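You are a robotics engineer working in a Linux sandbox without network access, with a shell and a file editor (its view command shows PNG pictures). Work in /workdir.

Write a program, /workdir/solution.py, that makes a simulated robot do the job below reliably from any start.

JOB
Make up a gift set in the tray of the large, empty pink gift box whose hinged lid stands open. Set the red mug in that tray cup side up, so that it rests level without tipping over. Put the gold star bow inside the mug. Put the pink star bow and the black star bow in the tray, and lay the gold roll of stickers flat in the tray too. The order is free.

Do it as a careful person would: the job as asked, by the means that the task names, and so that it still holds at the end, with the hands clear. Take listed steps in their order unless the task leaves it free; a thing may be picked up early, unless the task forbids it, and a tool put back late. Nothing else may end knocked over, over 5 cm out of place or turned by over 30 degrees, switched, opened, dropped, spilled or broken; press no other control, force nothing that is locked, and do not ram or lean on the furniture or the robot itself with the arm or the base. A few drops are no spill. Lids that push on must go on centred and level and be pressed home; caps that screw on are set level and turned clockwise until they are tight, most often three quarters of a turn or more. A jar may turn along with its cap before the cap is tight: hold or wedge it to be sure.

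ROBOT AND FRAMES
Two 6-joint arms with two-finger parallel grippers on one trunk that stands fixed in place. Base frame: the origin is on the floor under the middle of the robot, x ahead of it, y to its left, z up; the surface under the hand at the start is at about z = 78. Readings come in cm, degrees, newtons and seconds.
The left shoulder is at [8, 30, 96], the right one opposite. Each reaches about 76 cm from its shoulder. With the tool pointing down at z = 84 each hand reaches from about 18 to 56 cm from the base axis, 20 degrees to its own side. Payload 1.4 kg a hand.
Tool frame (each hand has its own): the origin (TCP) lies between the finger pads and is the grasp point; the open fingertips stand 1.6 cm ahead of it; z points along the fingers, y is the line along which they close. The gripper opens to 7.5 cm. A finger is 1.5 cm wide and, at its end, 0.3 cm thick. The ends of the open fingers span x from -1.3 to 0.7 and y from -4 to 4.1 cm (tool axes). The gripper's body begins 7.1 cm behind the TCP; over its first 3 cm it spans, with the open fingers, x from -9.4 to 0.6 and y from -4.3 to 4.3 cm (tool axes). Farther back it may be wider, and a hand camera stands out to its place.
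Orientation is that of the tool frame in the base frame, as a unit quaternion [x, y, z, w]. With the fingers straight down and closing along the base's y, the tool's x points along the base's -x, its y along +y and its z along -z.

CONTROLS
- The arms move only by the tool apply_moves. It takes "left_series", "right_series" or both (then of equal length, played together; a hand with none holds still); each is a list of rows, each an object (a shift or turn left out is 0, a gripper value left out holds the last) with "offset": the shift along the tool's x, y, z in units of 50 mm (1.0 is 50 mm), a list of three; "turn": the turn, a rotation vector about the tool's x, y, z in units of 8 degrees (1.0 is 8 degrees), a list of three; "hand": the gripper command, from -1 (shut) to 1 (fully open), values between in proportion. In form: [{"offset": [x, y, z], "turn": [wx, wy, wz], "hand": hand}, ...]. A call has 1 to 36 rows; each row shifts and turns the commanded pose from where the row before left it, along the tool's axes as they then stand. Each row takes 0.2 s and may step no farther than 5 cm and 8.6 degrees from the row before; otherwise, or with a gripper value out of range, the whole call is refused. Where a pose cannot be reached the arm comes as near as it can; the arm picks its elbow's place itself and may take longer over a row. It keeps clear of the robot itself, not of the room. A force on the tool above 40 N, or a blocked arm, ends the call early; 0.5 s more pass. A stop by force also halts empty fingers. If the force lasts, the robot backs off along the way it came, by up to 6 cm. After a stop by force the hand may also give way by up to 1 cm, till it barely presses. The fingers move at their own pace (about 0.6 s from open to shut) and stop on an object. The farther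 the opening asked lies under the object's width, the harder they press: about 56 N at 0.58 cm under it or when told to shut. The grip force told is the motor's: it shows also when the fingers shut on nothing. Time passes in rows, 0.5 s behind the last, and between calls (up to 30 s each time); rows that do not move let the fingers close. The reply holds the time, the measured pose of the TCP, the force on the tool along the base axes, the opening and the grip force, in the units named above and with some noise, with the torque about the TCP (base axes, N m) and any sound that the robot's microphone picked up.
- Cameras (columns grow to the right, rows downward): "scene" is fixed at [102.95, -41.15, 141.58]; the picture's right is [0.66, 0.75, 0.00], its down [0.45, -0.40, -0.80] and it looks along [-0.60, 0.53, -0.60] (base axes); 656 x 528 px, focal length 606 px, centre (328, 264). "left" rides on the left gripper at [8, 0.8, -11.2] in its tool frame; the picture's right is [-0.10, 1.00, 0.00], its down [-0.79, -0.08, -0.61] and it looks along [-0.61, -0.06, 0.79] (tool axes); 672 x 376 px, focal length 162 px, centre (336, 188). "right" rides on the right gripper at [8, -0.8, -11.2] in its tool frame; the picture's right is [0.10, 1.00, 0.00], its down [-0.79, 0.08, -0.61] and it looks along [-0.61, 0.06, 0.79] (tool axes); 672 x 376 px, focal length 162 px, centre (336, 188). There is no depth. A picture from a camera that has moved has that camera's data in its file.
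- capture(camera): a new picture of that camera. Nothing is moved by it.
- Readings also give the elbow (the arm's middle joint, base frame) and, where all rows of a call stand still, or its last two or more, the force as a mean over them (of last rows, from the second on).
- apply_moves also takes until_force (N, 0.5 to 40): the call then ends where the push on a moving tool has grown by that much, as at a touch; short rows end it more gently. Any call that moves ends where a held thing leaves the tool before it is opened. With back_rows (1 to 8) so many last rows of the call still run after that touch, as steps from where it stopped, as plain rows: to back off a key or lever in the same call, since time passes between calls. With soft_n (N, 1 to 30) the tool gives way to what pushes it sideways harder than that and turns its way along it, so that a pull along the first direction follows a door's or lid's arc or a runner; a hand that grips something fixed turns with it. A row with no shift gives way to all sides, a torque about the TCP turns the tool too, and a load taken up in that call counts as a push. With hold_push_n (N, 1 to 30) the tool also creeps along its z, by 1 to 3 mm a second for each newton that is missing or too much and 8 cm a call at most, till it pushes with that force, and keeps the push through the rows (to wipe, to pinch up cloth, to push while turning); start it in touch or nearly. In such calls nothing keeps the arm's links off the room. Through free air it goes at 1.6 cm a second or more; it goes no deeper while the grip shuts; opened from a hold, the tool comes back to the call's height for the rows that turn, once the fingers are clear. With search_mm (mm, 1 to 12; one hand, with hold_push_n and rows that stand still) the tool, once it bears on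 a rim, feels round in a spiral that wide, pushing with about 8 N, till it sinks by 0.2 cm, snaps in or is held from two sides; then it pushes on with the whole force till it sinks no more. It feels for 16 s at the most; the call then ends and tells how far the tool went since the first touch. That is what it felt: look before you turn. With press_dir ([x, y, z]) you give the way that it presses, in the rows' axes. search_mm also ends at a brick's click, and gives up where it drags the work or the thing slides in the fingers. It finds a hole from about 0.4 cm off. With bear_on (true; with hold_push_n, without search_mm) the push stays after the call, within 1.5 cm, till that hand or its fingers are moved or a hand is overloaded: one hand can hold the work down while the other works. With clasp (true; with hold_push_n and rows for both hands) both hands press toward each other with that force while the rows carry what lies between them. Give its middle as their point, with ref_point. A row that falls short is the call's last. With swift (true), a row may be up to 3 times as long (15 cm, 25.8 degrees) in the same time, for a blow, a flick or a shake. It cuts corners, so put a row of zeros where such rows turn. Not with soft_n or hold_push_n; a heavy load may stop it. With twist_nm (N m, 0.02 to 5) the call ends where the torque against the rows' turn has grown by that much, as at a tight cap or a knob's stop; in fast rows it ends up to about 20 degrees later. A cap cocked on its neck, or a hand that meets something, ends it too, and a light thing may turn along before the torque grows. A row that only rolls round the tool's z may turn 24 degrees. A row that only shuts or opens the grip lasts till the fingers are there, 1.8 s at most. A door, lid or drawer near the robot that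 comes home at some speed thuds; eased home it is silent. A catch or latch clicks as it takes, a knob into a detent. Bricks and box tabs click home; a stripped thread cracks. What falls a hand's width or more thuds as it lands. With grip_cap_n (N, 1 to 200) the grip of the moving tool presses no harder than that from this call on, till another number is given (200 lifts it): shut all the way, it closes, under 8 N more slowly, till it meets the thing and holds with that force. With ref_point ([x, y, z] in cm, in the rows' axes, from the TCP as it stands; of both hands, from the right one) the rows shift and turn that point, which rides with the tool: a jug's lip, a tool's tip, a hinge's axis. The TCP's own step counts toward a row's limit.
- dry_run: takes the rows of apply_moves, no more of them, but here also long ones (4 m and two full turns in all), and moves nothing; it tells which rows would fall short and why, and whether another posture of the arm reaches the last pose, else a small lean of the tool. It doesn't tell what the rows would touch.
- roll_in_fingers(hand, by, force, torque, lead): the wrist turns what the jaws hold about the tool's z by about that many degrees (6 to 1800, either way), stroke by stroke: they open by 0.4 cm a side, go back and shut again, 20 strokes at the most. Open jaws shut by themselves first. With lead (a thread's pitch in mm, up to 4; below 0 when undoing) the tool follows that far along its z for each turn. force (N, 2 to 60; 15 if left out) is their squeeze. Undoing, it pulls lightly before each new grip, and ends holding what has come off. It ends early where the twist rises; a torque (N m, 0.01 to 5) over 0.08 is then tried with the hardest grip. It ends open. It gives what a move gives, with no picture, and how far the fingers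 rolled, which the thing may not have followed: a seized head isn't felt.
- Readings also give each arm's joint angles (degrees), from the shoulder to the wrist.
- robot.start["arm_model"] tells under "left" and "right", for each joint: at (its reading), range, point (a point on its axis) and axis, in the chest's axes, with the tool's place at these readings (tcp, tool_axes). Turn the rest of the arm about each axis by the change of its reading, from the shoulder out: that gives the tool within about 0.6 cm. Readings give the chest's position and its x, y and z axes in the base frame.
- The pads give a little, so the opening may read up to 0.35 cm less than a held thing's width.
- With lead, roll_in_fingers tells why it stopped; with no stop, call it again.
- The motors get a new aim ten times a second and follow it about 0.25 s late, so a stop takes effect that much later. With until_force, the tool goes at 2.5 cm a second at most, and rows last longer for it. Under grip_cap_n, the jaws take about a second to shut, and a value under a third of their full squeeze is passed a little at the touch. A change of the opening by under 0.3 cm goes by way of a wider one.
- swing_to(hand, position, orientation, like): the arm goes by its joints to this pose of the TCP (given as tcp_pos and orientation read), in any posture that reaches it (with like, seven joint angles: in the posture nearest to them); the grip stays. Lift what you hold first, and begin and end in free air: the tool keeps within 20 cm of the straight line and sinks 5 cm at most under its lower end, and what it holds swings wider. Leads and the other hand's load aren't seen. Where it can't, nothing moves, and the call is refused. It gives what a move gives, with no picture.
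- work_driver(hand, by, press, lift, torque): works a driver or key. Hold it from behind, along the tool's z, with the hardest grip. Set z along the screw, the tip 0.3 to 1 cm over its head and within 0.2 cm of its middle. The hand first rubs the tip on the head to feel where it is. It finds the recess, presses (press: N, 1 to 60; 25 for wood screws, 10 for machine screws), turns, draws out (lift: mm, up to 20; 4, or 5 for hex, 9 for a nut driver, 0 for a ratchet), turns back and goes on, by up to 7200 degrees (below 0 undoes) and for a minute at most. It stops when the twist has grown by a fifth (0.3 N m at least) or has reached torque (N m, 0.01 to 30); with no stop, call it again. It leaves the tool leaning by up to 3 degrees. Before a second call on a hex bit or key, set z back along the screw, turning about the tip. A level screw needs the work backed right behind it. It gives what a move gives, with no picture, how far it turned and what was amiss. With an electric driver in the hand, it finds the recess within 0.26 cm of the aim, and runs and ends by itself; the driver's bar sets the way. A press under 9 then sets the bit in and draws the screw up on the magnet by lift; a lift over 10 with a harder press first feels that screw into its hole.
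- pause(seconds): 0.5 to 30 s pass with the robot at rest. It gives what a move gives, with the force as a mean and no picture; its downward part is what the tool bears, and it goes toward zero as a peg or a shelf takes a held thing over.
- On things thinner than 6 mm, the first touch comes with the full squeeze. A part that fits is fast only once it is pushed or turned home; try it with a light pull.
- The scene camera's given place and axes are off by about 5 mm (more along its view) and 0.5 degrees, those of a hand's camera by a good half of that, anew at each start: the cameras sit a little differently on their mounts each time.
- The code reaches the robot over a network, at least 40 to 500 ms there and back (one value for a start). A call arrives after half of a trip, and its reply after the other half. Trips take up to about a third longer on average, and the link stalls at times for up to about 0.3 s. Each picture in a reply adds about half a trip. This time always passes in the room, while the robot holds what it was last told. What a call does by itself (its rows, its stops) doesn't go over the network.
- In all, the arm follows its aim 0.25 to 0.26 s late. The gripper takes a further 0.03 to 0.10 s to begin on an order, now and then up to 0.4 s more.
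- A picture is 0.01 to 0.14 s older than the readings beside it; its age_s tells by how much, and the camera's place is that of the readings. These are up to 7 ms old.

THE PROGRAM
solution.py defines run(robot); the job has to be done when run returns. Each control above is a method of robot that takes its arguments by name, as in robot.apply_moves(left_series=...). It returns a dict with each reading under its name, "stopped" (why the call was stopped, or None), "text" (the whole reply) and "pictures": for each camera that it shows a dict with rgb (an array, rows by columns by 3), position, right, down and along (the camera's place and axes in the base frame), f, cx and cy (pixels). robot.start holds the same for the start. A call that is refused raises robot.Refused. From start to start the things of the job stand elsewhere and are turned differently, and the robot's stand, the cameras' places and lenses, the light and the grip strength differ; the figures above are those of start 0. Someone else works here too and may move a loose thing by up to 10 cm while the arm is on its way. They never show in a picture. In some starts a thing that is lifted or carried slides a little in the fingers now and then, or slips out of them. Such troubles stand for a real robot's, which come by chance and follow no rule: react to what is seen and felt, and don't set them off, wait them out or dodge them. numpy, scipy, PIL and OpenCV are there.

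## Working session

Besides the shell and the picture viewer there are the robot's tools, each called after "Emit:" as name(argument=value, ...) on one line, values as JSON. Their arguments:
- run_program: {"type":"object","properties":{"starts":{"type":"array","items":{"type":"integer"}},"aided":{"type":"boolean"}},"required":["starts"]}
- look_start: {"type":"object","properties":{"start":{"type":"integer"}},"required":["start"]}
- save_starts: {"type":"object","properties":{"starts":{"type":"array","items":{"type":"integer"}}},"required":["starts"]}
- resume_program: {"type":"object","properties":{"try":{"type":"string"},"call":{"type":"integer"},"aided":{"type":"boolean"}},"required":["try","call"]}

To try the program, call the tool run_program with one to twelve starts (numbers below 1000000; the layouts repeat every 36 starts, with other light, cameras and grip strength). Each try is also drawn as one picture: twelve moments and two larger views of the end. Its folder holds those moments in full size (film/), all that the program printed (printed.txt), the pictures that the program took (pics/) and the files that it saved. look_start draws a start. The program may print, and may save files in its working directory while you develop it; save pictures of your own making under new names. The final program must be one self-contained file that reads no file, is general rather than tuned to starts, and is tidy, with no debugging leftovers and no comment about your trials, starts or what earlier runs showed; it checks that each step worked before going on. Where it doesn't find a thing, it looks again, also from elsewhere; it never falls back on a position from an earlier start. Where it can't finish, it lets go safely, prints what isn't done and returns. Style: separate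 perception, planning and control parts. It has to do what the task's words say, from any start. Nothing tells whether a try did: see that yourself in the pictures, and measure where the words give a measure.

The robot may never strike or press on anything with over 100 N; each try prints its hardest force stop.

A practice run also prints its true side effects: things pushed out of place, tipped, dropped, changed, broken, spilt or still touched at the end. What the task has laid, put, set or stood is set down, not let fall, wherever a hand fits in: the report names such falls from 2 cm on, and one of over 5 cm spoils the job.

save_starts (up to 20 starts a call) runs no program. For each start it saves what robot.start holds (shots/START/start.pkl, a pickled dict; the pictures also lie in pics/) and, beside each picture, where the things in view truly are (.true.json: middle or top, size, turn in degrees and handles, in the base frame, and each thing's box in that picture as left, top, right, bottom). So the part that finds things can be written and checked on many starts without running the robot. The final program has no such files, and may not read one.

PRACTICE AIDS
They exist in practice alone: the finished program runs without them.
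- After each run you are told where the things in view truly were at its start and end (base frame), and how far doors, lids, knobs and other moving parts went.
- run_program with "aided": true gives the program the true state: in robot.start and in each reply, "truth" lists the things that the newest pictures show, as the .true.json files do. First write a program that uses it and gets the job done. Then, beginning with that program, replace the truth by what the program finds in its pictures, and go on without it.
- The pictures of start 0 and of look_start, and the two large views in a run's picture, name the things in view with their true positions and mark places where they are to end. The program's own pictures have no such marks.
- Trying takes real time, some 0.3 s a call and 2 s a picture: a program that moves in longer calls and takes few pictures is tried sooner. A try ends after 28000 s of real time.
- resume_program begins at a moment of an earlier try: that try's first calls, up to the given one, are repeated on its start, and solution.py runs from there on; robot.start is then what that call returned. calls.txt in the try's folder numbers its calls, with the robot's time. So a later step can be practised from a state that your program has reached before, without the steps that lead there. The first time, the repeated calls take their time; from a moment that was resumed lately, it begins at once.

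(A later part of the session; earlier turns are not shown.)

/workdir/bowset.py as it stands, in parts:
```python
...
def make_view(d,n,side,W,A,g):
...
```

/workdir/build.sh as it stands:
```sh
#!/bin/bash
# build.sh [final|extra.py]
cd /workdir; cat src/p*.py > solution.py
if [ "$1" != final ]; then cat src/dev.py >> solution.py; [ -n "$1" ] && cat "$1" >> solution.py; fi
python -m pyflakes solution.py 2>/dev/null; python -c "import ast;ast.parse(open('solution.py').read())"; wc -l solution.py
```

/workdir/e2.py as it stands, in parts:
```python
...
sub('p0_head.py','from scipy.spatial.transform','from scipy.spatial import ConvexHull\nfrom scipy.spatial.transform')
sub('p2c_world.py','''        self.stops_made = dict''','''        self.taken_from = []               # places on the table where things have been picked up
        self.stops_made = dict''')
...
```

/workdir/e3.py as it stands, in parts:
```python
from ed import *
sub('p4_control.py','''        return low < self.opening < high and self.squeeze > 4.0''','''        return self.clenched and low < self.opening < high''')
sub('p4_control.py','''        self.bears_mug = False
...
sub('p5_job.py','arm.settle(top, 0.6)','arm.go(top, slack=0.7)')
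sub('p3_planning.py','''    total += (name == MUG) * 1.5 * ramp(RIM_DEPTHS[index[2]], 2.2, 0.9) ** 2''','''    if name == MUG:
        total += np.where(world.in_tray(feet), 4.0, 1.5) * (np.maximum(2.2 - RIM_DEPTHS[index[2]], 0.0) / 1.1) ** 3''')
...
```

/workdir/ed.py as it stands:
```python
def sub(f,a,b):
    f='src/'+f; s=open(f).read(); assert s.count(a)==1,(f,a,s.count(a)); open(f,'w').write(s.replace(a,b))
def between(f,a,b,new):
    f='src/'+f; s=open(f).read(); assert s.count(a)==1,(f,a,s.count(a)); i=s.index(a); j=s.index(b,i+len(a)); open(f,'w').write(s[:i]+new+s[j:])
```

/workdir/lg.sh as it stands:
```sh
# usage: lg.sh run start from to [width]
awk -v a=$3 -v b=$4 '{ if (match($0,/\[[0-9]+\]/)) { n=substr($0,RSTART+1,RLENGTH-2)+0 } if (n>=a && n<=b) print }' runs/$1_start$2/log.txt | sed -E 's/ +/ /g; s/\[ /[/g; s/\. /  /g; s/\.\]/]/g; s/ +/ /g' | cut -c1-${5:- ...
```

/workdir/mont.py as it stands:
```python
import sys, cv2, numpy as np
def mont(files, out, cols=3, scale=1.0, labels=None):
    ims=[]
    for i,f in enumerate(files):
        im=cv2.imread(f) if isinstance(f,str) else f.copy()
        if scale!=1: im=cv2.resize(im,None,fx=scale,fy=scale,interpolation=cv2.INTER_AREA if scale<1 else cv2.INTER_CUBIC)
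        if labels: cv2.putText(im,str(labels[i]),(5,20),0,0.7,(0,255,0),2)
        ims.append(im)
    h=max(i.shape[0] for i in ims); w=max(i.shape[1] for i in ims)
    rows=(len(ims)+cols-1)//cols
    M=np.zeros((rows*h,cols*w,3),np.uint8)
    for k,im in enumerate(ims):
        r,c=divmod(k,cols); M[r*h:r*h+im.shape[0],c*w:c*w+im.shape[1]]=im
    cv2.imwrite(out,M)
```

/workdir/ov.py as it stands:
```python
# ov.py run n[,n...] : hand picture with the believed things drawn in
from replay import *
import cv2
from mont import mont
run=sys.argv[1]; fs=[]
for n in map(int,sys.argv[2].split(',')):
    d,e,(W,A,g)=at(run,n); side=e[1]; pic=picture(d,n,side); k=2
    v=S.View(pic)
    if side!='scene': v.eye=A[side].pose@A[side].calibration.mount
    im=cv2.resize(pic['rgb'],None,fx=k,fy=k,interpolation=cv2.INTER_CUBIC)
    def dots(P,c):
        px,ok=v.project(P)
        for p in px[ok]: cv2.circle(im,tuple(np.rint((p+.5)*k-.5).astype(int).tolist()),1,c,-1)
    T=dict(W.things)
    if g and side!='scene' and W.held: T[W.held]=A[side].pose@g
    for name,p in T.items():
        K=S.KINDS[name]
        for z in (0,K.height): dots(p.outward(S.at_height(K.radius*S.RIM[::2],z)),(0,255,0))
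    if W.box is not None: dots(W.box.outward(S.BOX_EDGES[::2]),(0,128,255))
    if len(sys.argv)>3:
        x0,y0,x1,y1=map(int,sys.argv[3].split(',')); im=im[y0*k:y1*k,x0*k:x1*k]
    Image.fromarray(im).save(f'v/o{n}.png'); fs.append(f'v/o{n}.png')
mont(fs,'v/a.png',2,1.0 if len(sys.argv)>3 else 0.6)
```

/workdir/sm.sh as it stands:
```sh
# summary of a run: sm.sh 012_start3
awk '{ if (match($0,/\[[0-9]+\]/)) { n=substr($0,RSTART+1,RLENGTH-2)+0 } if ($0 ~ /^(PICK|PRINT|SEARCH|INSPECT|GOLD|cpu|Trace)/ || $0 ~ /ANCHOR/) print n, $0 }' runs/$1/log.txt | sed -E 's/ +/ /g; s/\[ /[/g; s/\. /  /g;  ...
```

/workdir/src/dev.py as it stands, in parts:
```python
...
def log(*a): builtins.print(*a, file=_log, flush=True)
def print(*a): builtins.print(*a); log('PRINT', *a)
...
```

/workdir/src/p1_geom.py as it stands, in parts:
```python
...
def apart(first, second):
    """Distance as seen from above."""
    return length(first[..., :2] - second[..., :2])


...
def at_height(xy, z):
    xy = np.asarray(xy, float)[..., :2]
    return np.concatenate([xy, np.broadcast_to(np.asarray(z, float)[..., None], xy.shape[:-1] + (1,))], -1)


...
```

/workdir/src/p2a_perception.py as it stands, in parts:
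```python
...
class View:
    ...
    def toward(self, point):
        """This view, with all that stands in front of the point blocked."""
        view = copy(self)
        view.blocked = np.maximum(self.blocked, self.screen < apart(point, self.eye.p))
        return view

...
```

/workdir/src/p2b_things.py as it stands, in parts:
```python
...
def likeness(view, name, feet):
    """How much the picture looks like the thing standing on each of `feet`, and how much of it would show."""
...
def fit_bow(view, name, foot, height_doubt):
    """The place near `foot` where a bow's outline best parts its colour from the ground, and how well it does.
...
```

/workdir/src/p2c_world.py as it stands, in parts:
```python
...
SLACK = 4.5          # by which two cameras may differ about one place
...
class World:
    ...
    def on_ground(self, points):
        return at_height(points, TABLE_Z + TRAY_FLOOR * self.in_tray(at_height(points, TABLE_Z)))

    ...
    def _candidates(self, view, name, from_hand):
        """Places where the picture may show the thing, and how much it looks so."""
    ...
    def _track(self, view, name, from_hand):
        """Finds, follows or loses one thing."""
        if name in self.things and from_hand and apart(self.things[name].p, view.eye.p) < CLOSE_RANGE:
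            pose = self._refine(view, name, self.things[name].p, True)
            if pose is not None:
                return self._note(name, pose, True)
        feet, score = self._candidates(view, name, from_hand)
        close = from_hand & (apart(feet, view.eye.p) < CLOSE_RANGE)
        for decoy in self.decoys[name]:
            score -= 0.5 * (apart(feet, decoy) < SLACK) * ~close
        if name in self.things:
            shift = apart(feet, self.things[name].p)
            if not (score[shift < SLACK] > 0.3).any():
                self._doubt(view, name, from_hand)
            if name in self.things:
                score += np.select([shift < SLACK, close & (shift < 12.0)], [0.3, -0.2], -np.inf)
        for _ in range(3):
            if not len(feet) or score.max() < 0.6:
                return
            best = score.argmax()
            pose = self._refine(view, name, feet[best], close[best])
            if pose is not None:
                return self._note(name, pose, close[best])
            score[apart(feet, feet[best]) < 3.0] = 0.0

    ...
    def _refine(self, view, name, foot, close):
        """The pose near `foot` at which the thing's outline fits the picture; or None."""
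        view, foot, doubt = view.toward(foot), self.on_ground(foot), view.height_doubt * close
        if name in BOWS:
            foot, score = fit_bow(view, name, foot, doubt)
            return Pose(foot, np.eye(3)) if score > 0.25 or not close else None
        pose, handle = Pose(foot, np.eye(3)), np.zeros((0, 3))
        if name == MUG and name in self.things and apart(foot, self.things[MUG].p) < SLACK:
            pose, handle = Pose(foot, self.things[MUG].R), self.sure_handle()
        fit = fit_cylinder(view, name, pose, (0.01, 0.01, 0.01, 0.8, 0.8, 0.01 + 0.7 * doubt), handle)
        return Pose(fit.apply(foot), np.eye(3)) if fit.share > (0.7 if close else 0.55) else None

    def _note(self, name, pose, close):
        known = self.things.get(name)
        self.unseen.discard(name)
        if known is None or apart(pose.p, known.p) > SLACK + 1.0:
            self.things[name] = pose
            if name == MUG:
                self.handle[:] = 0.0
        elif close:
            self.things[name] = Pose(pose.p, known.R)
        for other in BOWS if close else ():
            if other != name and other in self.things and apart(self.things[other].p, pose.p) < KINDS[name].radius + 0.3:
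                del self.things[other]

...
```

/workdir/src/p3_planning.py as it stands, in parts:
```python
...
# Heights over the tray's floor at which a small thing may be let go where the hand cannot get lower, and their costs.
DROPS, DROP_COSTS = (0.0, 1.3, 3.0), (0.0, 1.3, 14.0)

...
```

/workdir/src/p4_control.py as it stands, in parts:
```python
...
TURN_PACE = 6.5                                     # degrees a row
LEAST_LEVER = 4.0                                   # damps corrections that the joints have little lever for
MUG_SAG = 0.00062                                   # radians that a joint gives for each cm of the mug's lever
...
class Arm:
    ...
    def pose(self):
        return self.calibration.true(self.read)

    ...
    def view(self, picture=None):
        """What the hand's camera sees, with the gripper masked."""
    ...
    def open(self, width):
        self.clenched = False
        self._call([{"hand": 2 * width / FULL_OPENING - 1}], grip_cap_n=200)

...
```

Emit:
run_program(starts=[4,3,21,30,14,16], aided=true)

```text
start 4: the program ran to its end; ended at 366 s after 243 calls; force stops 0; side effects: none; picture: runs/017_start4/film.png
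truly, at the start (base frame, cm): mug middle [67.0, -20.1, 82.7], turned 64.0 degrees; pink large magnetic gift box tray top [51.6, -57.3, 78.2], turned -137.0 degrees; star bow middle [64.1, 3.0, 78.9], turned -150.0 degrees; star bow middle [58.0, -26.6, 78.9], turned -50.0 degrees; star bow middle [37.7, -14.2, 78.9], turned -1.0 degrees; seal sticker roll middle [26.7, -44.5, 79.5], turned 52.0 degrees; black rag middle [34.9, -32.1, 78.2]; cord offcut middle [17.6, -48.7, 78.2]; large magnetic gift box middle [51.6, -57.3, 81.5], turned -137.0 degrees
truly, at the end (base frame, cm): mug middle [50.8, -65.7, 83.0], turned 38.0 degrees; pink large magnetic gift box tray top [51.6, -57.3, 78.2], turned -137.0 degrees; star bow middle [49.3, -66.8, 79.9], turned 161.0 degrees; star bow middle [55.7, -47.6, 79.2], turned -56.0 degrees; star bow middle [53.9, -56.7, 79.2], turned -47.0 degrees; seal sticker roll middle [44.7, -58.3, 79.8], turned 31.0 degrees; cord offcut middle [17.6, -48.7, 78.2]; large magnetic gift box middle [51.6, -57.3, 81.5], turned -137.0 degrees; black rag middle [34.9, -32.1, 78.2]; pink large magnetic gift box lid middle [65.8, -72.5, 96.8], turned to 125.0 degrees (shut 0.0, open 125.0)
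truly, parts that move: pink large magnetic gift box lid turns from 0 (shut) to 125 (open) degrees: 125 at the start, 125 to 125 on the way, 125 at the end; pink large magnetic gift box ribbon tab turns from -150 (shut) to 150 (open) degrees: -124.6 at the start, -124.6 to -124.6 on the way, -124.6 at the end; gold magnetic gift box ribbon tab turns from -150 (shut) to 150 (open) degrees: 0 at the start, 0 to 0 on the way, 0 at the end; gold magnetic gift box lid turns from 0 (shut) to 125 (open) degrees: -0 at the start, -0 to -0 on the way, -0 at the end; pink sliding gift box ribbon tab turns from -150 (shut) to 150 (open) degrees: -0 at the start, -0 to -0 on the way, -0 at the end; pink sliding gift box drawer slides from 0 (shut) to 100 (open) mm: -0 at the start, -0 to -0 on the way, -0 at the end
Setback: the gold star bow is not where it was
The gift set is made up.

start 3: the program ran to its end; ended at 290 s after 207 calls; force stops 0; side effects: none; picture: runs/017_start3/film.png
truly, at the start (base frame, cm): mug middle [74.0, 13.6, 82.7], turned -168.0 degrees; pink large magnetic gift box tray top [77.0, -14.0, 78.2], turned -92.0 degrees; star bow middle [48.6, 20.0, 78.9], turned 79.0 degrees; star bow middle [49.0, 7.2, 78.9], turned -103.0 degrees; star bow middle [36.9, 20.1, 78.9], turned 146.0 degrees; seal sticker roll middle [43.4, -21.8, 79.5], turned 170.0 degrees; cord offcut middle [46.9, -32.0, 78.2]; black rag middle [47.4, -8.0, 78.2]; ribbon spool middle [68.0, 54.0, 79.4], turned -164.0 degrees; large magnetic gift box middle [77.0, -14.0, 81.5], turned -92.0 degrees
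truly, at the end (base frame, cm): mug middle [72.5, -4.1, 83.0], turned 24.0 degrees; pink large magnetic gift box tray top [77.0, -14.0, 78.2], turned -92.0 degrees; star bow middle [71.4, -18.7, 79.2], turned -154.0 degrees; star bow middle [74.6, -13.2, 79.2], turned 102.0 degrees; seal sticker roll middle [74.3, -25.5, 79.8], turned -178.0 degrees; cord offcut middle [46.9, -32.0, 78.2]; ribbon spool middle [68.0, 54.0, 79.4], turned -164.0 degrees; sliding gift box middle [66.0, 70.0, 80.2], turned -180.0 degrees
truly, parts that move: gold magnetic gift box lid turns from 0 (shut) to 125 (open) degrees: -0 at the start, -0 to -0 on the way, -0 at the end; gold magnetic gift box ribbon tab turns from -150 (shut) to 150 (open) degrees: 0 at the start, 0 to 0 on the way, 0 at the end; pink sliding gift box ribbon tab turns from -150 (shut) to 150 (open) degrees: -0 at the start, -0 to -0 on the way, -0 at the end; pink sliding gift box drawer slides from 0 (shut) to 100 (open) mm: -0 at the start, -0 to -0 on the way, -0 at the end; pink large magnetic gift box lid turns from 0 (shut) to 125 (open) degrees: 125 at the start, 125 to 125 on the way, 125 at the end; pink large magnetic gift box ribbon tab turns from -150 (shut) to 150 (open) degrees: -124.6 at the start, -124.8 to -124.6 on the way, -124.8 at the end
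The gift set is made up.

start 21: the program ran to its end; ended at 254 s after 205 calls; force stops 0; side effects: seal sticker roll was let fall 3 cm into its place; picture: runs/017_start21/film.png
truly, at the start (base frame, cm): mug middle [65.6, 19.9, 82.7], turned -158.0 degrees; pink large magnetic gift box tray top [77.0, -14.0, 78.2], turned -92.0 degrees; star bow middle [49.4, 38.6, 78.9], turned 42.0 degrees; star bow middle [54.1, 10.6, 78.9], turned -24.0 degrees; star bow middle [34.8, 11.6, 78.9], turned -61.0 degrees; seal sticker roll middle [45.1, -23.3, 79.5], turned -67.0 degrees; cord offcut middle [46.9, -32.0, 78.2]; black rag middle [47.4, -8.0, 78.2]; ribbon spool middle [68.0, 54.0, 79.4], turned -164.0 degrees; large magnetic gift box middle [77.0, -14.0, 81.5], turned -92.0 degrees
truly, at the end (base frame, cm): mug middle [71.5, -3.3, 83.0], turned 0.0 degrees; pink large magnetic gift box tray top [77.0, -14.0, 78.2], turned -92.0 degrees; star bow middle [70.0, -3.5, 79.9], turned 152.0 degrees; star bow middle [74.1, -26.5, 79.2], turned -82.0 degrees; star bow middle [74.1, -19.1, 79.2], turned -103.0 degrees; seal sticker roll middle [71.8, -11.0, 79.8], turned -41.0 degrees; cord offcut middle [46.9, -32.0, 78.2]; ribbon spool middle [68.0, 54.0, 79.4], turned -164.0 degrees; sliding gift box middle [66.0, 70.0, 80.2], turned -180.0 degrees
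truly, parts that move: pink magnetic gift box ribbon tab turns from -150 (shut) to 150 (open) degrees: 0 at the start, 0 to 0 on the way, 0 at the end; gold magnetic gift box ribbon tab turns from -150 (shut) to 150 (open) degrees: 0 at the start, 0 to 0 on the way, 0 at the end; gold magnetic gift box lid turns from 0 (shut) to 125 (open) degrees: -0 at the start, -0 to -0 on the way, -0 at the end; pink sliding gift box drawer slides from 0 (shut) to 100 (open) mm: -0 at the start, -0 to -0 on the way, -0 at the end; pink sliding gift box ribbon tab turns from -150 (shut) to 150 (open) degrees: -0 at the start, -0 to -0 on the way, -0 at the end; pink large magnetic gift box lid turns from 0 (shut) to 125 (open) degrees: 125 at the start, 125 to 125 on the way, 125 at the end; pink large magnetic gift box ribbon tab turns from -150 (shut) to 150 (open) degrees: -124.6 at the start, -124.6 to -124.6 on the way, -124.6 at the end
The gift set is made up.

start 30: the program ran to its end; ended at 266 s after 216 calls; force stops 0; side effects: none; picture: runs/017_start30/film.png
truly, at the start (base frame, cm): mug middle [71.1, 20.7, 82.7], turned -151.0 degrees; pink large magnetic gift box tray top [77.0, -14.0, 78.2], turned -92.0 degrees; star bow middle [42.6, 27.2, 78.9], turned 63.0 degrees; star bow middle [47.5, 6.8, 78.9], turned 105.0 degrees; star bow middle [35.2, 13.1, 78.9], turned 102.0 degrees; seal sticker roll middle [53.3, -21.8, 79.5], turned 87.0 degrees; cord offcut middle [46.9, -32.0, 78.2]; black rag middle [47.4, -8.0, 78.2]; ribbon spool middle [68.0, 54.0, 79.4], turned -164.0 degrees; large magnetic gift box middle [77.0, -14.0, 81.5], turned -92.0 degrees
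truly, at the end (base frame, cm): mug middle [70.6, -3.8, 83.0], turned -140.0 degrees; pink large magnetic gift box tray top [77.0, -14.0, 78.2], turned -92.0 degrees; star bow middle [72.2, -2.8, 79.9], turned 44.0 degrees; star bow middle [70.9, -25.8, 79.2], turned 27.0 degrees; star bow middle [75.2, -20.3, 79.2], turned 55.0 degrees; seal sticker roll middle [72.8, -12.5, 79.8], turned 111.0 degrees; cord offcut middle [46.9, -32.0, 78.2]; ribbon spool middle [68.0, 54.0, 79.4], turned -164.0 degrees; sliding gift box middle [66.0, 70.0, 80.2], turned -180.0 degrees
truly, parts that move: gold magnetic gift box lid turns from 0 (shut) to 125 (open) degrees: -0 at the start, -0 to -0 on the way, -0 at the end; pink sliding gift box drawer slides from 0 (shut) to 100 (open) mm: -0 at the start, -0 to -0 on the way, -0 at the end; pink large magnetic gift box lid turns from 0 (shut) to 125 (open) degrees: 125 at the start, 125 to 125 on the way, 125 at the end; pink sliding gift box ribbon tab turns from -150 (shut) to 150 (open) degrees: -0 at the start, -0 to -0 on the way, -0 at the end; pink large magnetic gift box ribbon tab turns from -150 (shut) to 150 (open) degrees: -124.6 at the start, -124.6 to -124.6 on the way, -124.6 at the end; gold magnetic gift box ribbon tab turns from -150 (shut) to 150 (open) degrees: 0 at the start, 0 to 0 on the way, 0 at the end; pink magnetic gift box lid turns from 0 (shut) to 125 (open) degrees: -0 at the start, -0 to -0 on the way, -0 at the end
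Setback: the black star bow is not where it was
The gift set is made up.

start 14: the program ran to its end; ended at 332 s after 216 calls; force stops 0; side effects: none; picture: runs/017_start14/film.png
truly, at the start (base frame, cm): mug middle [72.9, 5.5, 82.7], turned 170.0 degrees; pink large magnetic gift box tray top [72.0, -19.0, 78.2], turned -92.0 degrees; star bow middle [49.3, 24.2, 78.9], turned 54.0 degrees; star bow middle [43.1, 13.6, 78.9], turned 102.0 degrees; star bow middle [33.8, 22.5, 78.9], turned -106.0 degrees; seal sticker roll middle [53.4, -40.2, 79.5], turned 17.0 degrees; cord offcut middle [41.9, -37.0, 78.2]; black rag middle [42.4, -13.0, 78.2]; ribbon spool middle [63.0, 49.0, 79.4], turned -164.0 degrees; large magnetic gift box middle [72.0, -19.0, 81.5], turned -92.0 degrees; sliding gift box middle [61.0, 65.0, 80.2], turned -180.0 degrees
truly, at the end (base frame, cm): mug middle [71.0, -22.5, 83.0], turned 90.0 degrees; pink large magnetic gift box tray top [72.0, -19.0, 78.2], turned -92.0 degrees; star bow middle [64.5, -29.6, 79.2], turned 53.0 degrees; seal sticker roll middle [68.4, -9.3, 79.8], turned 48.0 degrees; cord offcut middle [41.9, -37.0, 78.2]; sliding gift box middle [61.0, 65.0, 80.2], turned -180.0 degrees; ribbon spool middle [63.0, 49.0, 79.4], turned -164.0 degrees
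truly, parts that move: gold magnetic gift box lid turns from 0 (shut) to 125 (open) degrees: -0 at the start, -0 to -0 on the way, -0 at the end; gold magnetic gift box ribbon tab turns from -150 (shut) to 150 (open) degrees: 0 at the start, 0 to 0 on the way, 0 at the end; pink sliding gift box ribbon tab turns from -150 (shut) to 150 (open) degrees: -0 at the start, -0 to -0 on the way, -0 at the end; pink sliding gift box drawer slides from 0 (shut) to 100 (open) mm: -0 at the start, -0 to -0 on the way, -0 at the end; pink large magnetic gift box lid turns from 0 (shut) to 125 (open) degrees: 125 at the start, 125 to 125 on the way, 125 at the end; pink large magnetic gift box ribbon tab turns from -150 (shut) to 150 (open) degrees: -124.6 at the start, -124.6 to -124.6 on the way, -124.6 at the end
The gift set is made up.

start 16: the program ran to its end; ended at 281 s after 192 calls; force stops 0; side effects: none; picture: runs/017_start16/film.png
truly, at the start (base frame, cm): mug middle [59.2, 18.4, 82.7], turned 172.0 degrees; pink large magnetic gift box tray top [72.0, -9.0, 78.2], turned -92.0 degrees; star bow middle [47.7, 16.1, 78.9], turned 152.0 degrees; star bow middle [37.2, 15.5, 78.9], turned -105.0 degrees; star bow middle [29.3, 35.2, 78.9], turned -5.0 degrees; seal sticker roll middle [38.6, -22.1, 79.5], turned -91.0 degrees; cord offcut middle [41.9, -27.0, 78.2]; black rag middle [42.4, -3.0, 78.2]; ribbon spool middle [63.0, 59.0, 79.4], turned -164.0 degrees; large magnetic gift box middle [72.0, -9.0, 81.5], turned -92.0 degrees
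truly, at the end (base frame, cm): mug middle [66.7, 1.1, 83.0], turned -133.0 degrees; pink large magnetic gift box tray top [72.0, -9.0, 78.2], turned -92.0 degrees; star bow middle [69.3, -19.9, 79.2], turned -169.0 degrees; star bow middle [66.5, -14.0, 79.2], turned -121.0 degrees; seal sticker roll middle [69.5, -7.4, 79.8], turned -125.0 degrees; cord offcut middle [41.9, -27.0, 78.2]; ribbon spool middle [63.0, 59.0, 79.4], turned -164.0 degrees; sliding gift box middle [61.0, 75.0, 80.2], turned -180.0 degrees
truly, parts that move: gold magnetic gift box lid turns from 0 (shut) to 125 (open) degrees: -0 at the start, -0 to -0 on the way, -0 at the end; gold magnetic gift box ribbon tab turns from -150 (shut) to 150 (open) degrees: 0 at the start, 0 to 0 on the way, 0 at the end; pink sliding gift box ribbon tab turns from -150 (shut) to 150 (open) degrees: -0 at the start, -0 to -0 on the way, -0 at the end; pink sliding gift box drawer slides from 0 (shut) to 100 (open) mm: -0 at the start, -0 to -0 on the way, -0 at the end; pink large magnetic gift box lid turns from 0 (shut) to 125 (open) degrees: 125 at the start, 125 to 125 on the way, 125 at the end; pink large magnetic gift box ribbon tab turns from -150 (shut) to 150 (open) degrees: -124.6 at the start, -124.6 to -124.6 on the way, -124.6 at the end
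The gift set is made up.
```

```bash
cd /workdir && for s in 4 21 30 3; do echo == $s; ./sm.sh 017_start$s; done; cat > ctl.py <<'EOF'
import re,glob,sys,numpy as np
np.set_printoptions(suppress=True,precision=2,linewidth=200)
for kind in ('settled','lowered'):
    R=[]
    for f in sorted(sum([glob.glob(f'runs/{p}*/log.txt') for p in sys.argv[1:]],[])):
        n=0
        for l in open(f):
            if m:=re.match(r'\s*\[(\d+)\]',l): n=int(m[1])
            if m:=re.match(rf'  {kind} (\d+) err \[(.*)\] rot (.*)',l):
                e=np.array(m[2].split(),float); R.append((int(m[1]),np.hypot(*e[:2]),e[2],float(m[3]),f.split('/')[1],n))
    X=np.array([r[:4] for r in R]); print(kind,len(X),'calls lateral z rot\n',np.percentile(X,[0,10,50,90,100],0))
    print([(r[4],r[5],round(float(r[1]),2),float(r[2]),r[3]) for r in R if r[1]>0.6 or r[2]>0.7 or r[3]>7])
EOF
python ctl.py 017
```

```text
== 4
6 PICK gold star bow right [30 45 0] rim 0 -> red mug [65.48 -21.25 87.5 ] cost 0.9
14 PRINT Setback: the gold star bow is not where it was
16 SEARCH ['gold star bow'] set()
38 PICK gold star bow left [-44 45 0] rim 0 -> table [45 -9 78] cost 2.9
71 PICK gold star bow right [28 30 -0] rim 0 -> red mug [67.12 -26.58 87.5 ] cost 0.4
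106 PICK gold roll of stickers right [-14 10 0] rim 0 -> tray [44.37 -57.78 78.3 ] cost 0.6
137 PICK pink star bow right [-14 25 0] rim 0 -> tray [54.89 -47.06 78.3 ] cost 0.4
165 PICK black star bow right [28 20 -0] rim 0 -> tray [53.68 -56.24 78.3 ] cost 0.1
201 PICK red mug right [-17 40 -0] rim -1 -> tray [49.41 -66.39 78.3 ] cost 0.6
237 INSPECT [] set()
238 GOLD True
243 PRINT The gift set is made up.
243 cpu 73.612849836
== 21
6 PICK gold star bow left [31 35 0] rim 0 -> red mug [66.42 20.5 87.5 ] cost 0.9
38 PICK gold roll of stickers right [-10 45 -0] rim 0 -> tray [70.98 -11.26 79.6 ] cost 11.1
56 [56] ANCHOR moved [0.29 0.16 0.73] None
59 [59] ANCHOR moved [0.25 0.08 0.58] None
69 PICK pink star bow right [40 45 -0] rim 0 -> tray [72.73 -26.31 79.6 ] cost 10.5
98 PICK black star bow right [56 45 0] rim 0 -> tray [72.98 -19.19 81.3 ] cost 17.1
127 PICK red mug left [11 45 0] rim 1 -> table [36 9 78] cost 10.8
163 PICK red mug right [111 65 0] rim -1 -> tray [68.96 -3.28 78.3 ] cost 8.2
202 INSPECT [] set()
205 PRINT The gift set is made up.
205 cpu 41.747915896
== 30
6 PICK gold star bow left [17 40 0] rim 0 -> red mug [72.39 22.59 87.5 ] cost 1.5
41 PICK gold roll of stickers right [-9 45 -0] rim 0 -> tray [73.1 -11.83 79.6 ] cost 3.6
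72 PICK pink star bow right [61 30 0] rim 0 -> tray [70.47 -25.3 79.6 ] cost 4.5
100 PICK black star bow right [56 40 0] rim 0 -> tray [73.61 -19.7 79.6 ] cost 4.8
107 PRINT Setback: the black star bow is not where it was
109 PICK black star bow right [53 40 0] rim 0 -> tray [75.09 -19.75 79.6 ] cost 4.5
144 PICK red mug left [-7 55 0] rim 1 -> table [57 9 78] cost 7.4
179 PICK red mug right [18 65 -0] rim 1 -> tray [72.65 -2.48 78.3 ] cost 6.3
213 INSPECT [] set()
216 PRINT The gift set is made up.
216 cpu 46.897074223000004
== 3
6 PICK gold star bow left [-33 45 0] rim 0 -> red mug [76.04 14.35 87.5 ] cost 2.5
38 PICK gold roll of stickers right [-28 45 0] rim 0 -> tray [74.65 -25.76 79.6 ] cost 5.2
68 PICK pink star bow right [40 35 0] rim 0 -> tray [71.23 -19.15 79.6 ] cost 5.6
100 PICK black star bow right [57 40 0] rim 0 -> tray [74.4 -13.56 79.6 ] cost 6.1
134 PICK red mug left [7 65 -0] rim 1 -> table [39 9 78] cost 10.7
167 PICK red mug right [89 60 0] rim -1 -> tray [71.67 -4.84 78.3 ] cost 4.1
204 INSPECT [] set()
207 PRINT The gift set is made up.
207 cpu 42.831050074
settled 76 calls lateral z rot
 [[ 0.    0.   -0.77  0.1 ]
 [ 0.    0.04 -0.36  0.25]
 [ 1.    0.09 -0.06  0.5 ]
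 [ 3.    0.15  0.18  1.4 ]
 [ 4.    0.2   0.48  1.9 ]]
[]
lowered 73 calls lateral z rot
 [[ 1.    0.01 -0.76  0.1 ]
 [ 3.    0.02 -0.12  0.3 ]
 [ 3.    0.08 -0.03  0.5 ]
 [ 5.    0.21  0.18  1.3 ]
 [ 8.    0.45  1.02  3.9 ]]
[('017_start30', 67, 0.25, 1.02, 0.9)]
```

```bash
cd /workdir && ./lg.sh 017 4 9 16 200; echo; ./lg.sh 017 21 54 68 190; echo;  ./lg.sh 017 30 60 69 190;  ./lg.sh 017 30 103 108 190
```

```text
 [9] t22.5 r rows 20 at [60.28 0.84 92.12] [29 45 0] lag [0.09 -0.29 0.62] [-0.3 -0.8 0.4 -0.1 -0.1 -0.3] F [-12 -7 -2] w 7.5 g 0.3 
LOOK [11] right False twist [3.9 0.7 3.2] shift [-0.26 0.67 0.04] | red mu[65.5 -21.3] gold r[26.3 -43.8] gold s[64.3 5.7] black [37.4 -13.5] pink s[57.6 -26.2] h2
 truth mug[67.4 -26.3 82.7] star[63.7 3.7 78.9] star[57.6 -25.9 78.9] star[37.3 -13.5 78.9] seal[26.2 -43.8 79.5]
 [12] t25.3 r rows 2 at [61.13 3.58 92 ] [30 46 -0] lag [0.14 -0.09 0.5 ] [-0.2 -0.8 1 -1 0.3 0.2] F [-10 -7 -2] w 7.5 g 0.0 
 [13] t26.8 r rows 4 at [63.82 5.41 84.06] [30 46 -0] lag [0.07 0.05 0.56] [-0 -1.6 2.5 -1.9 0.2 0.1] F [-10 -6 -0] w 7.5 g 0.1 
LOOK [14] right False twist [3.9 0.7 3.2] shift [-0.26 0.67 0.04] | red mu[65.5 -21.3] gold r[26.3 -43.8] black [37.4 -13.5] pink s[57.6 -26.2] h2
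 truth mug[67.4 -26.3 82.7] star[63.7 3.7 78.9]<tool [3.7 -1.4 2.7]> star[57.6 -25.9 78.9] star[37.3 -13.5 78.9] seal[26.2 -43.8 79.5]
PRINT Setback: the gold star bow is not where it was
RECOVER ['gold star bow'] set()
 [15] t29.2 r rows 4 at [62.5 4.5 91.23] [30 45 -0] lag [-1.11 -0.71 -0.27] [-0.1 -8.4 16.9 -8.3 0.2 0.1] F [-5 -3 -3] w 7.5 g 0.1 
LOOK [16] scene None | red mu[65.5 -21.3] gold r[26.3 -43.8] black [37.4 -13.5] pink s[57.6 -26.2] h8
 truth mug[67.4 -26.3 82.7] star[63.7 3.7 78.9] star[57.6 -25.9 78.9] star[37.3 -13.5 78.9] seal[26.2 -43.8 79.5]
SEARCH ['gold star bow'] set()

 [54] t67.6 r rows 4 at [43.6 -23.71 90.5 ] [-10 44 -1] lag [-0.33 -0.22 -1 ] [-0.4 0.9 0.8 -0.6 0.5 0.3] F [-1 -1 -3] w 6.21 g 30.5 
SET tray [70.98 -11.26 79.6 ]
 [55] t71.0 r rows 12 at [68 -12.02 90.85] [-4 53 -1] lag [-0.42 -0.26 -0.65] [-0.1 0.6 -0.9 2.1 0.1 -0.4] F [-11 -4 -2] w 6.21 g 30.5 
 [56] ANCHOR moved [0.29 0.16 0.73] None
LOOK [57] right True twist [-3.9 -1.3 0.5] shift [-1.6 -0.07 1.24] grip [1.31 0 2.07] up [-0.17 0.01 0.99] | red mu[66.7 20.2] black [34 11.4] pink s[53.3 10.3] h3
 truth mug[66.4 20.3 82.7] star[53.2 10.3 78.9] star[33.9 11.3 78.9] seal[68 -11.6 90.7]tilt9<tool [0.4 0.1 0.6]>
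 [58] t74.4 r rows 5 at [70 -11.41 91.61] [17 60 -0] lag [-0.26 0.05 0.11] [0.1 -0.6 0.6 0.3 -0.2 0 ] F [-15 -4 -1] w 6.21 g 30.7 
 [59] ANCHOR moved [0.25 0.08 0.58] None
LOOK [60] right True twist [-3.6 -1.2 0.4] shift [-1.65 0.28 1.31] grip [1.31 0 2.07] up [-0.25 -0.07 0.97] | red mu[66.7 20.2] black [34 11.4] pink s[53.3 10.3] h4
 truth mug[66.4 20.3 82.7] star[53.2 10.3 78.9] star[33.9 11.3 78.9] seal[70.5 -10.8 91.5]tilt14<tool [0.5 0.1 0.6]>
 [61] t77.0 r rows 3 at [70.14 -11.23 86.19] [16 60 0] lag [-0.12 0.23 0.72] [0.3 -0.4 -1.1 1.9 -0.3 -0.4] F [0 2 1] w 6.21 g 30.4 
 [62] t77.8 r rows 1 at [70.18 -11.54 85.58] [16 59 0] lag [-0.18 0.16 0.6 ] [0.2 -0.7 -0.2 1.2 -0 -0.3] F [-1 0 1] w 6.21 g 30.7 
 settled 1 err [0.08 0.08 -0.11] rot 0.6
 [63] t78.5 r rows 1 at [70.14 -11.5 84.61] [16 60 0] lag [-0.22 0.2 0.63] [0.2 -1 0.5 0.7 -0.1 -0.3] F [8 3 -1] w 6.21 g 30.5 
 [64] t79.4 r rows 1 at [70.15 -11.43 83.45] [16 59 -0] lag [-0.29 0.27 0.47] [0.3 -0.9 0.4 0.9 -0.3 -0.3] F [6 2 -0] w 6.19 g 29.1 
 lowered 2 err [0.11 -0.03 0.02] rot 0.6
 [65] t80.4 r rows 1 at [70.24 -11.54 83.43] [16 60 0] lag [-0.2 0.16 0.45] [0.2 -0.7 0.2 0.8 -0.2 -0.3] F [-5 -1 1] w 7.51 g 0.0 
 [66] t81.8 r rows 4 at [69.94 -11.57 85.37] [16 58 0] lag [-0.3 -0.03 -1.46] [-0 1 0.7 -0.5 0.2 -0 ] F [-1 0 -2] w 7.51 g 0.1 
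 [67] t82.8 r rows 2 at [69.97 -11.47 90.3 ] [16 59 0] lag [-0.29 -0.01 -1.2 ] [0.1 0.2 1.7 -1 -0.2 -0.3] F [10 3 -2] w 7.51 g 0.0 
LOOK [68] right True twist [-3.6 -1.4 0.4] shift [-1.54 0.21 1.2 ] | red mu[66.7 20.2] black [34 11.4] pink s[53.3 10.3] gold r[71.4 -11.1] h4
 truth mug[66.4 20.3 82.7] star[53.2 10.3 78.9] star[33.9 11.3 78.9] seal[71 -11.3 79.8]

LOOK [60] right True twist [5.6 0.3 -2.9] shift [0.22 -0.26 -2.22] grip [1.36 0 2.14] up [-0.08 -0.02 1 ] | red mu[72.9 22.1] black [34.9 13.6] pink s[47.9 6.7] h3
 truth mug[72.5 22.3 82.7] star[47.3 7.4 78.9] star[35 13.7 78.9] seal[69.8 -13.1 89.9]tilt5<tool [0.4 -0 0.8]>
 [61] t80.7 r rows 3 at [72.2 -12.15 84.03] [15 50 0] lag [-0.29 -0.15 0.01] [0 -0.9 1.4 -0.1 -0.5 -0.4] F [-16 -4 -1] w 6.28 g 26.9 
 [62] t81.5 r rows 1 at [72.62 -12.02 84.36] [15 50 0] lag [-0.12 -0.16 0.34] [-0.1 -0.6 0.4 0.5 -0.2 -0.2] F [-0 0 -1] w 6.28 g 27.1 
 settled 1 err [-0.13 0.02 -0.34] rot 0.3
 [63] t82.3 r rows 1 at [72.3 -12.05 82.63] [15 49 0] lag [-0.36 -0.19 -0.39] [-0 -0.3 0.9 0.5 -0.2 -0.2] F [6 1 0] w 6.28 g 27.3 
 [64] t83.1 r rows 1 at [72.42 -12 82.48] [15 50 0] lag [-0.35 -0.14 0.06] [0 -0.7 0.5 1.1 -0.3 -0.3] F [-16 -5 1] w 6.28 g 27.0 
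 [65] t83.9 r rows 1 at [72.57 -11.99 82.31] [15 50 0] lag [-0.2 -0.13 0.35] [0 -0.7 0.2 1 -0.3 -0.2] F [-1 -0 1] w 6.28 g 27.7 
 [66] t84.7 r rows 1 at [72.78 -11.96 82.36] [15 50 0] lag [0.06 -0.1 0.69] [-0.1 -0.5 -0.6 1 -0.2 -0.2] F [1 -0 2] w 6.28 g 27.3 
 [67] t85.6 r rows 1 at [72.28 -12.14 81 ] [15 49 0] lag [-0.26 -0.29 -0.32] [-0.2 -0 0.1 1 -0.1 -0.1] F [-16 -5 0] w 6.28 g 27.0 
 lowered 5 err [0.21 0.14 1.02] rot 0.9
 [68] t86.6 r rows 1 at [72.48 -11.96 81.38] [15 50 0] lag [-0.06 -0.11 0.06] [-0 0 -0.5 0.9 -0.2 -0.1] F [-1 -0 -0] w 7.5 g 0.1 
 [69] t87.8 r rows 3 at [72.29 -11.99 83.6 ] [15 49 0] lag [-0.19 -0.03 -1.18] [0 0.7 0.6 -0.5 -0 -0 ] F [4 1 -2] w 7.5 g 0.2 
LOOK [104] right True twist [5.8 0.3 -2.6] shift [0.64 -1.33 -1.7 ] | red mu[72.9 22.1] black [34.6 13.6] gold r[72.9 -11.7] pink s[70.7 -25.3] h3
 truth mug[72.5 22.3 82.7] star[70.7 -25.3 79.2] star[35 13.7 78.9] seal[72.6 -11.9 79.8]
 [105] t133.2 r rows 1 at [34.14 12.76 91.68] [56 40 0] lag [-0.11 -0.28 0.18] [-0.1 -0.7 0.6 0.2 0.2 0.2] F [-4 -8 -1] w 7.51 g 0.0 
 [106] t134.6 r rows 4 at [34.31 13.14 83.67] [56 41 0] lag [0.06 0.1 0.84] [-0 -1 -0 0.3 0.1 0.1] F [-2 -3 3] w 7.51 g 0.0 
LOOK [107] right True twist [5.9 0.4 -2.6] shift [0.84 -1.41 -1.78] | red mu[72.9 22.1] black [41.2 15.9] gold r[72.9 -11.7] pink s[70.7 -25.3] h3
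 truth mug[72.5 22.3 82.7] star[70.7 -25.3 79.2] star[40.7 15.2 78.9]<tool [-1 -4 7]> seal[72.6 -11.9 79.8]
PRINT Setback: the black star bow is not where it was
RECOVER [] set()
 [108] t136.5 r rows 4 at [34.35 12.8 90.62] [56 40 -0] lag [-0.02 -0.24 -0.88] [-0.1 0.6 0.5 -0.2 -0.1 -0.1] F [-1 -0 -3] w 7.51 g 0.1 
```

```bash
cd /workdir && python ov.py 017_start4 11,14 170,0,500,260
```

```text
(no output)
```

View /workdir/v/a.png

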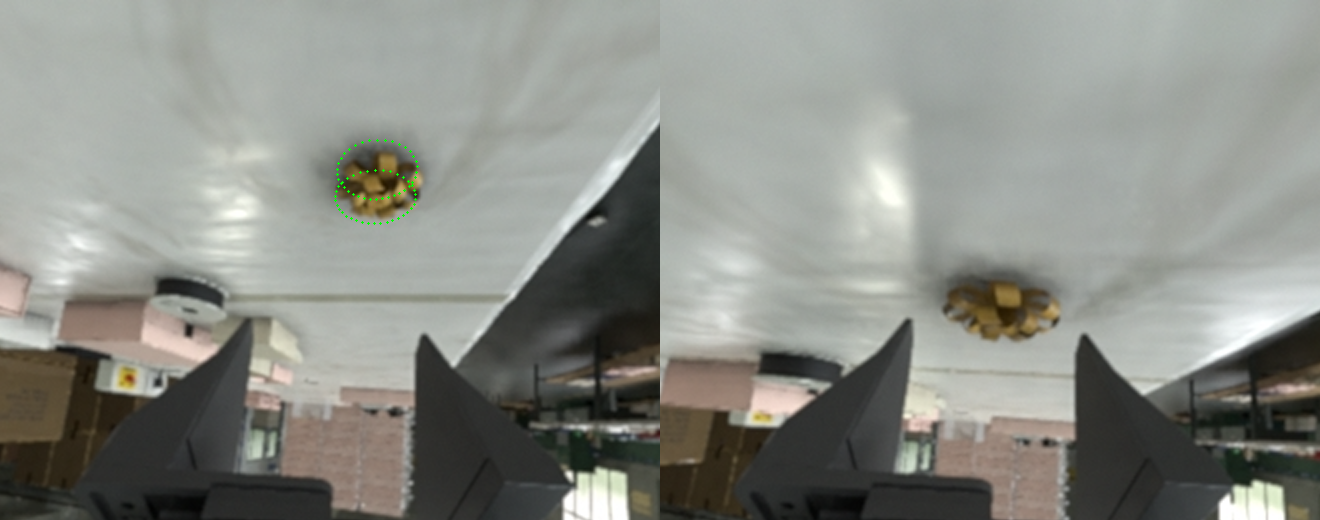

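```bash
cd /workdir && cat > t_x.py <<'EOF'
from bowset import *
import cv2
for n in (11,14):
    d,e,(W,A,g)=at('017_start4',n,False); _,_,(W2,A2,_)=at('017_start4',n)
    v=make_view(d,n,'right',W,A2,g); name=S.GOLD_BOW; foot=W.things[name].p
    print(n,foot,v.eye.p)
    for f in (foot,W.on_ground(foot)):
        print(S.fit_bow(v.toward(f),name,f,0.8),S.likeness(v,name,f[None]))
    feet,sc=W._candidates(v,name,True); print(feet[sc.argmax()],sc.max())
    Image.fromarray((np.hstack([v.member[name],v.ruffled])[:,:]*255).astype(np.uint8)[60:220,270:1100]).save(f'v/m{n}.png')
EOF
python t_x.py
```

```text
11 [63.74  3.18 78.  ] [49.08 -6.33 94.57]
(array([64.3 ,  5.68, 78.75]), np.float64(0.3508552759195919)) (array([-0.01]), array([1.]))
(array([64.3 ,  5.68, 78.75]), np.float64(0.3508552759195919)) (array([-0.01]), array([1.]))
[65.  6. 78.] 0.9412947815316902
14 [64.3   5.68 78.75] [52.47 -2.23 86.03]
(array([64.13,  5.64, 80.27]), np.float64(0.2894490849123233)) (array([0.14]), array([1.]))
(array([66.47,  7.92, 78.67]), np.float64(0.1792288225799523)) (array([-0.05]), array([1.]))
[66.  9. 78.] 0.23594209110295333
```

```bash
cd /workdir && cat > e4.py <<'EOF'
from ed import *
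sub('p4_control.py','LEAST_LEVER = 4.0','LEAST_LEVER = 7.0')
sub('p3_planning.py','DROPS, DROP_COSTS = (0.0, 1.3, 3.0), (0.0, 1.3, 14.0)','DROPS, DROP_COSTS = (0.0, 1.0, 1.65, 3.0), (0.0, 0.9, 2.2, 16.0)')
sub('p2c_world.py','''        view, foot, doubt = view.toward(foot), self.on_ground(foot), view.height_doubt * close
''','''        view, doubt = view.toward(foot), view.height_doubt * close
        ground = self.on_ground(foot)[2]
        foot = at_height(foot, np.clip(foot[2], ground - 2.5 * doubt, ground + 2.5 * doubt))
''')
sub('p2c_world.py','return self._note(name, pose, True)','return self._note(name, pose, True, SLACK)')
sub('p2c_world.py','return self._note(name, pose, close[best])','return self._note(name, pose, close[best], SLACK + 1.0 if from_hand else 2.5)')
sub('p2c_world.py','''    def _note(self, name, pose, close):
''','''    def _note(self, name, pose, close, slack):
        """Takes a sighting. One from afar only counts if the thing is new or has moved by more than `slack`."""
''')
sub('p2c_world.py','apart(pose.p, known.p) > SLACK + 1.0:','apart(pose.p, known.p) > slack:')
EOF
python e4.py && ./build.sh
```

```text
2117 solution.py
```

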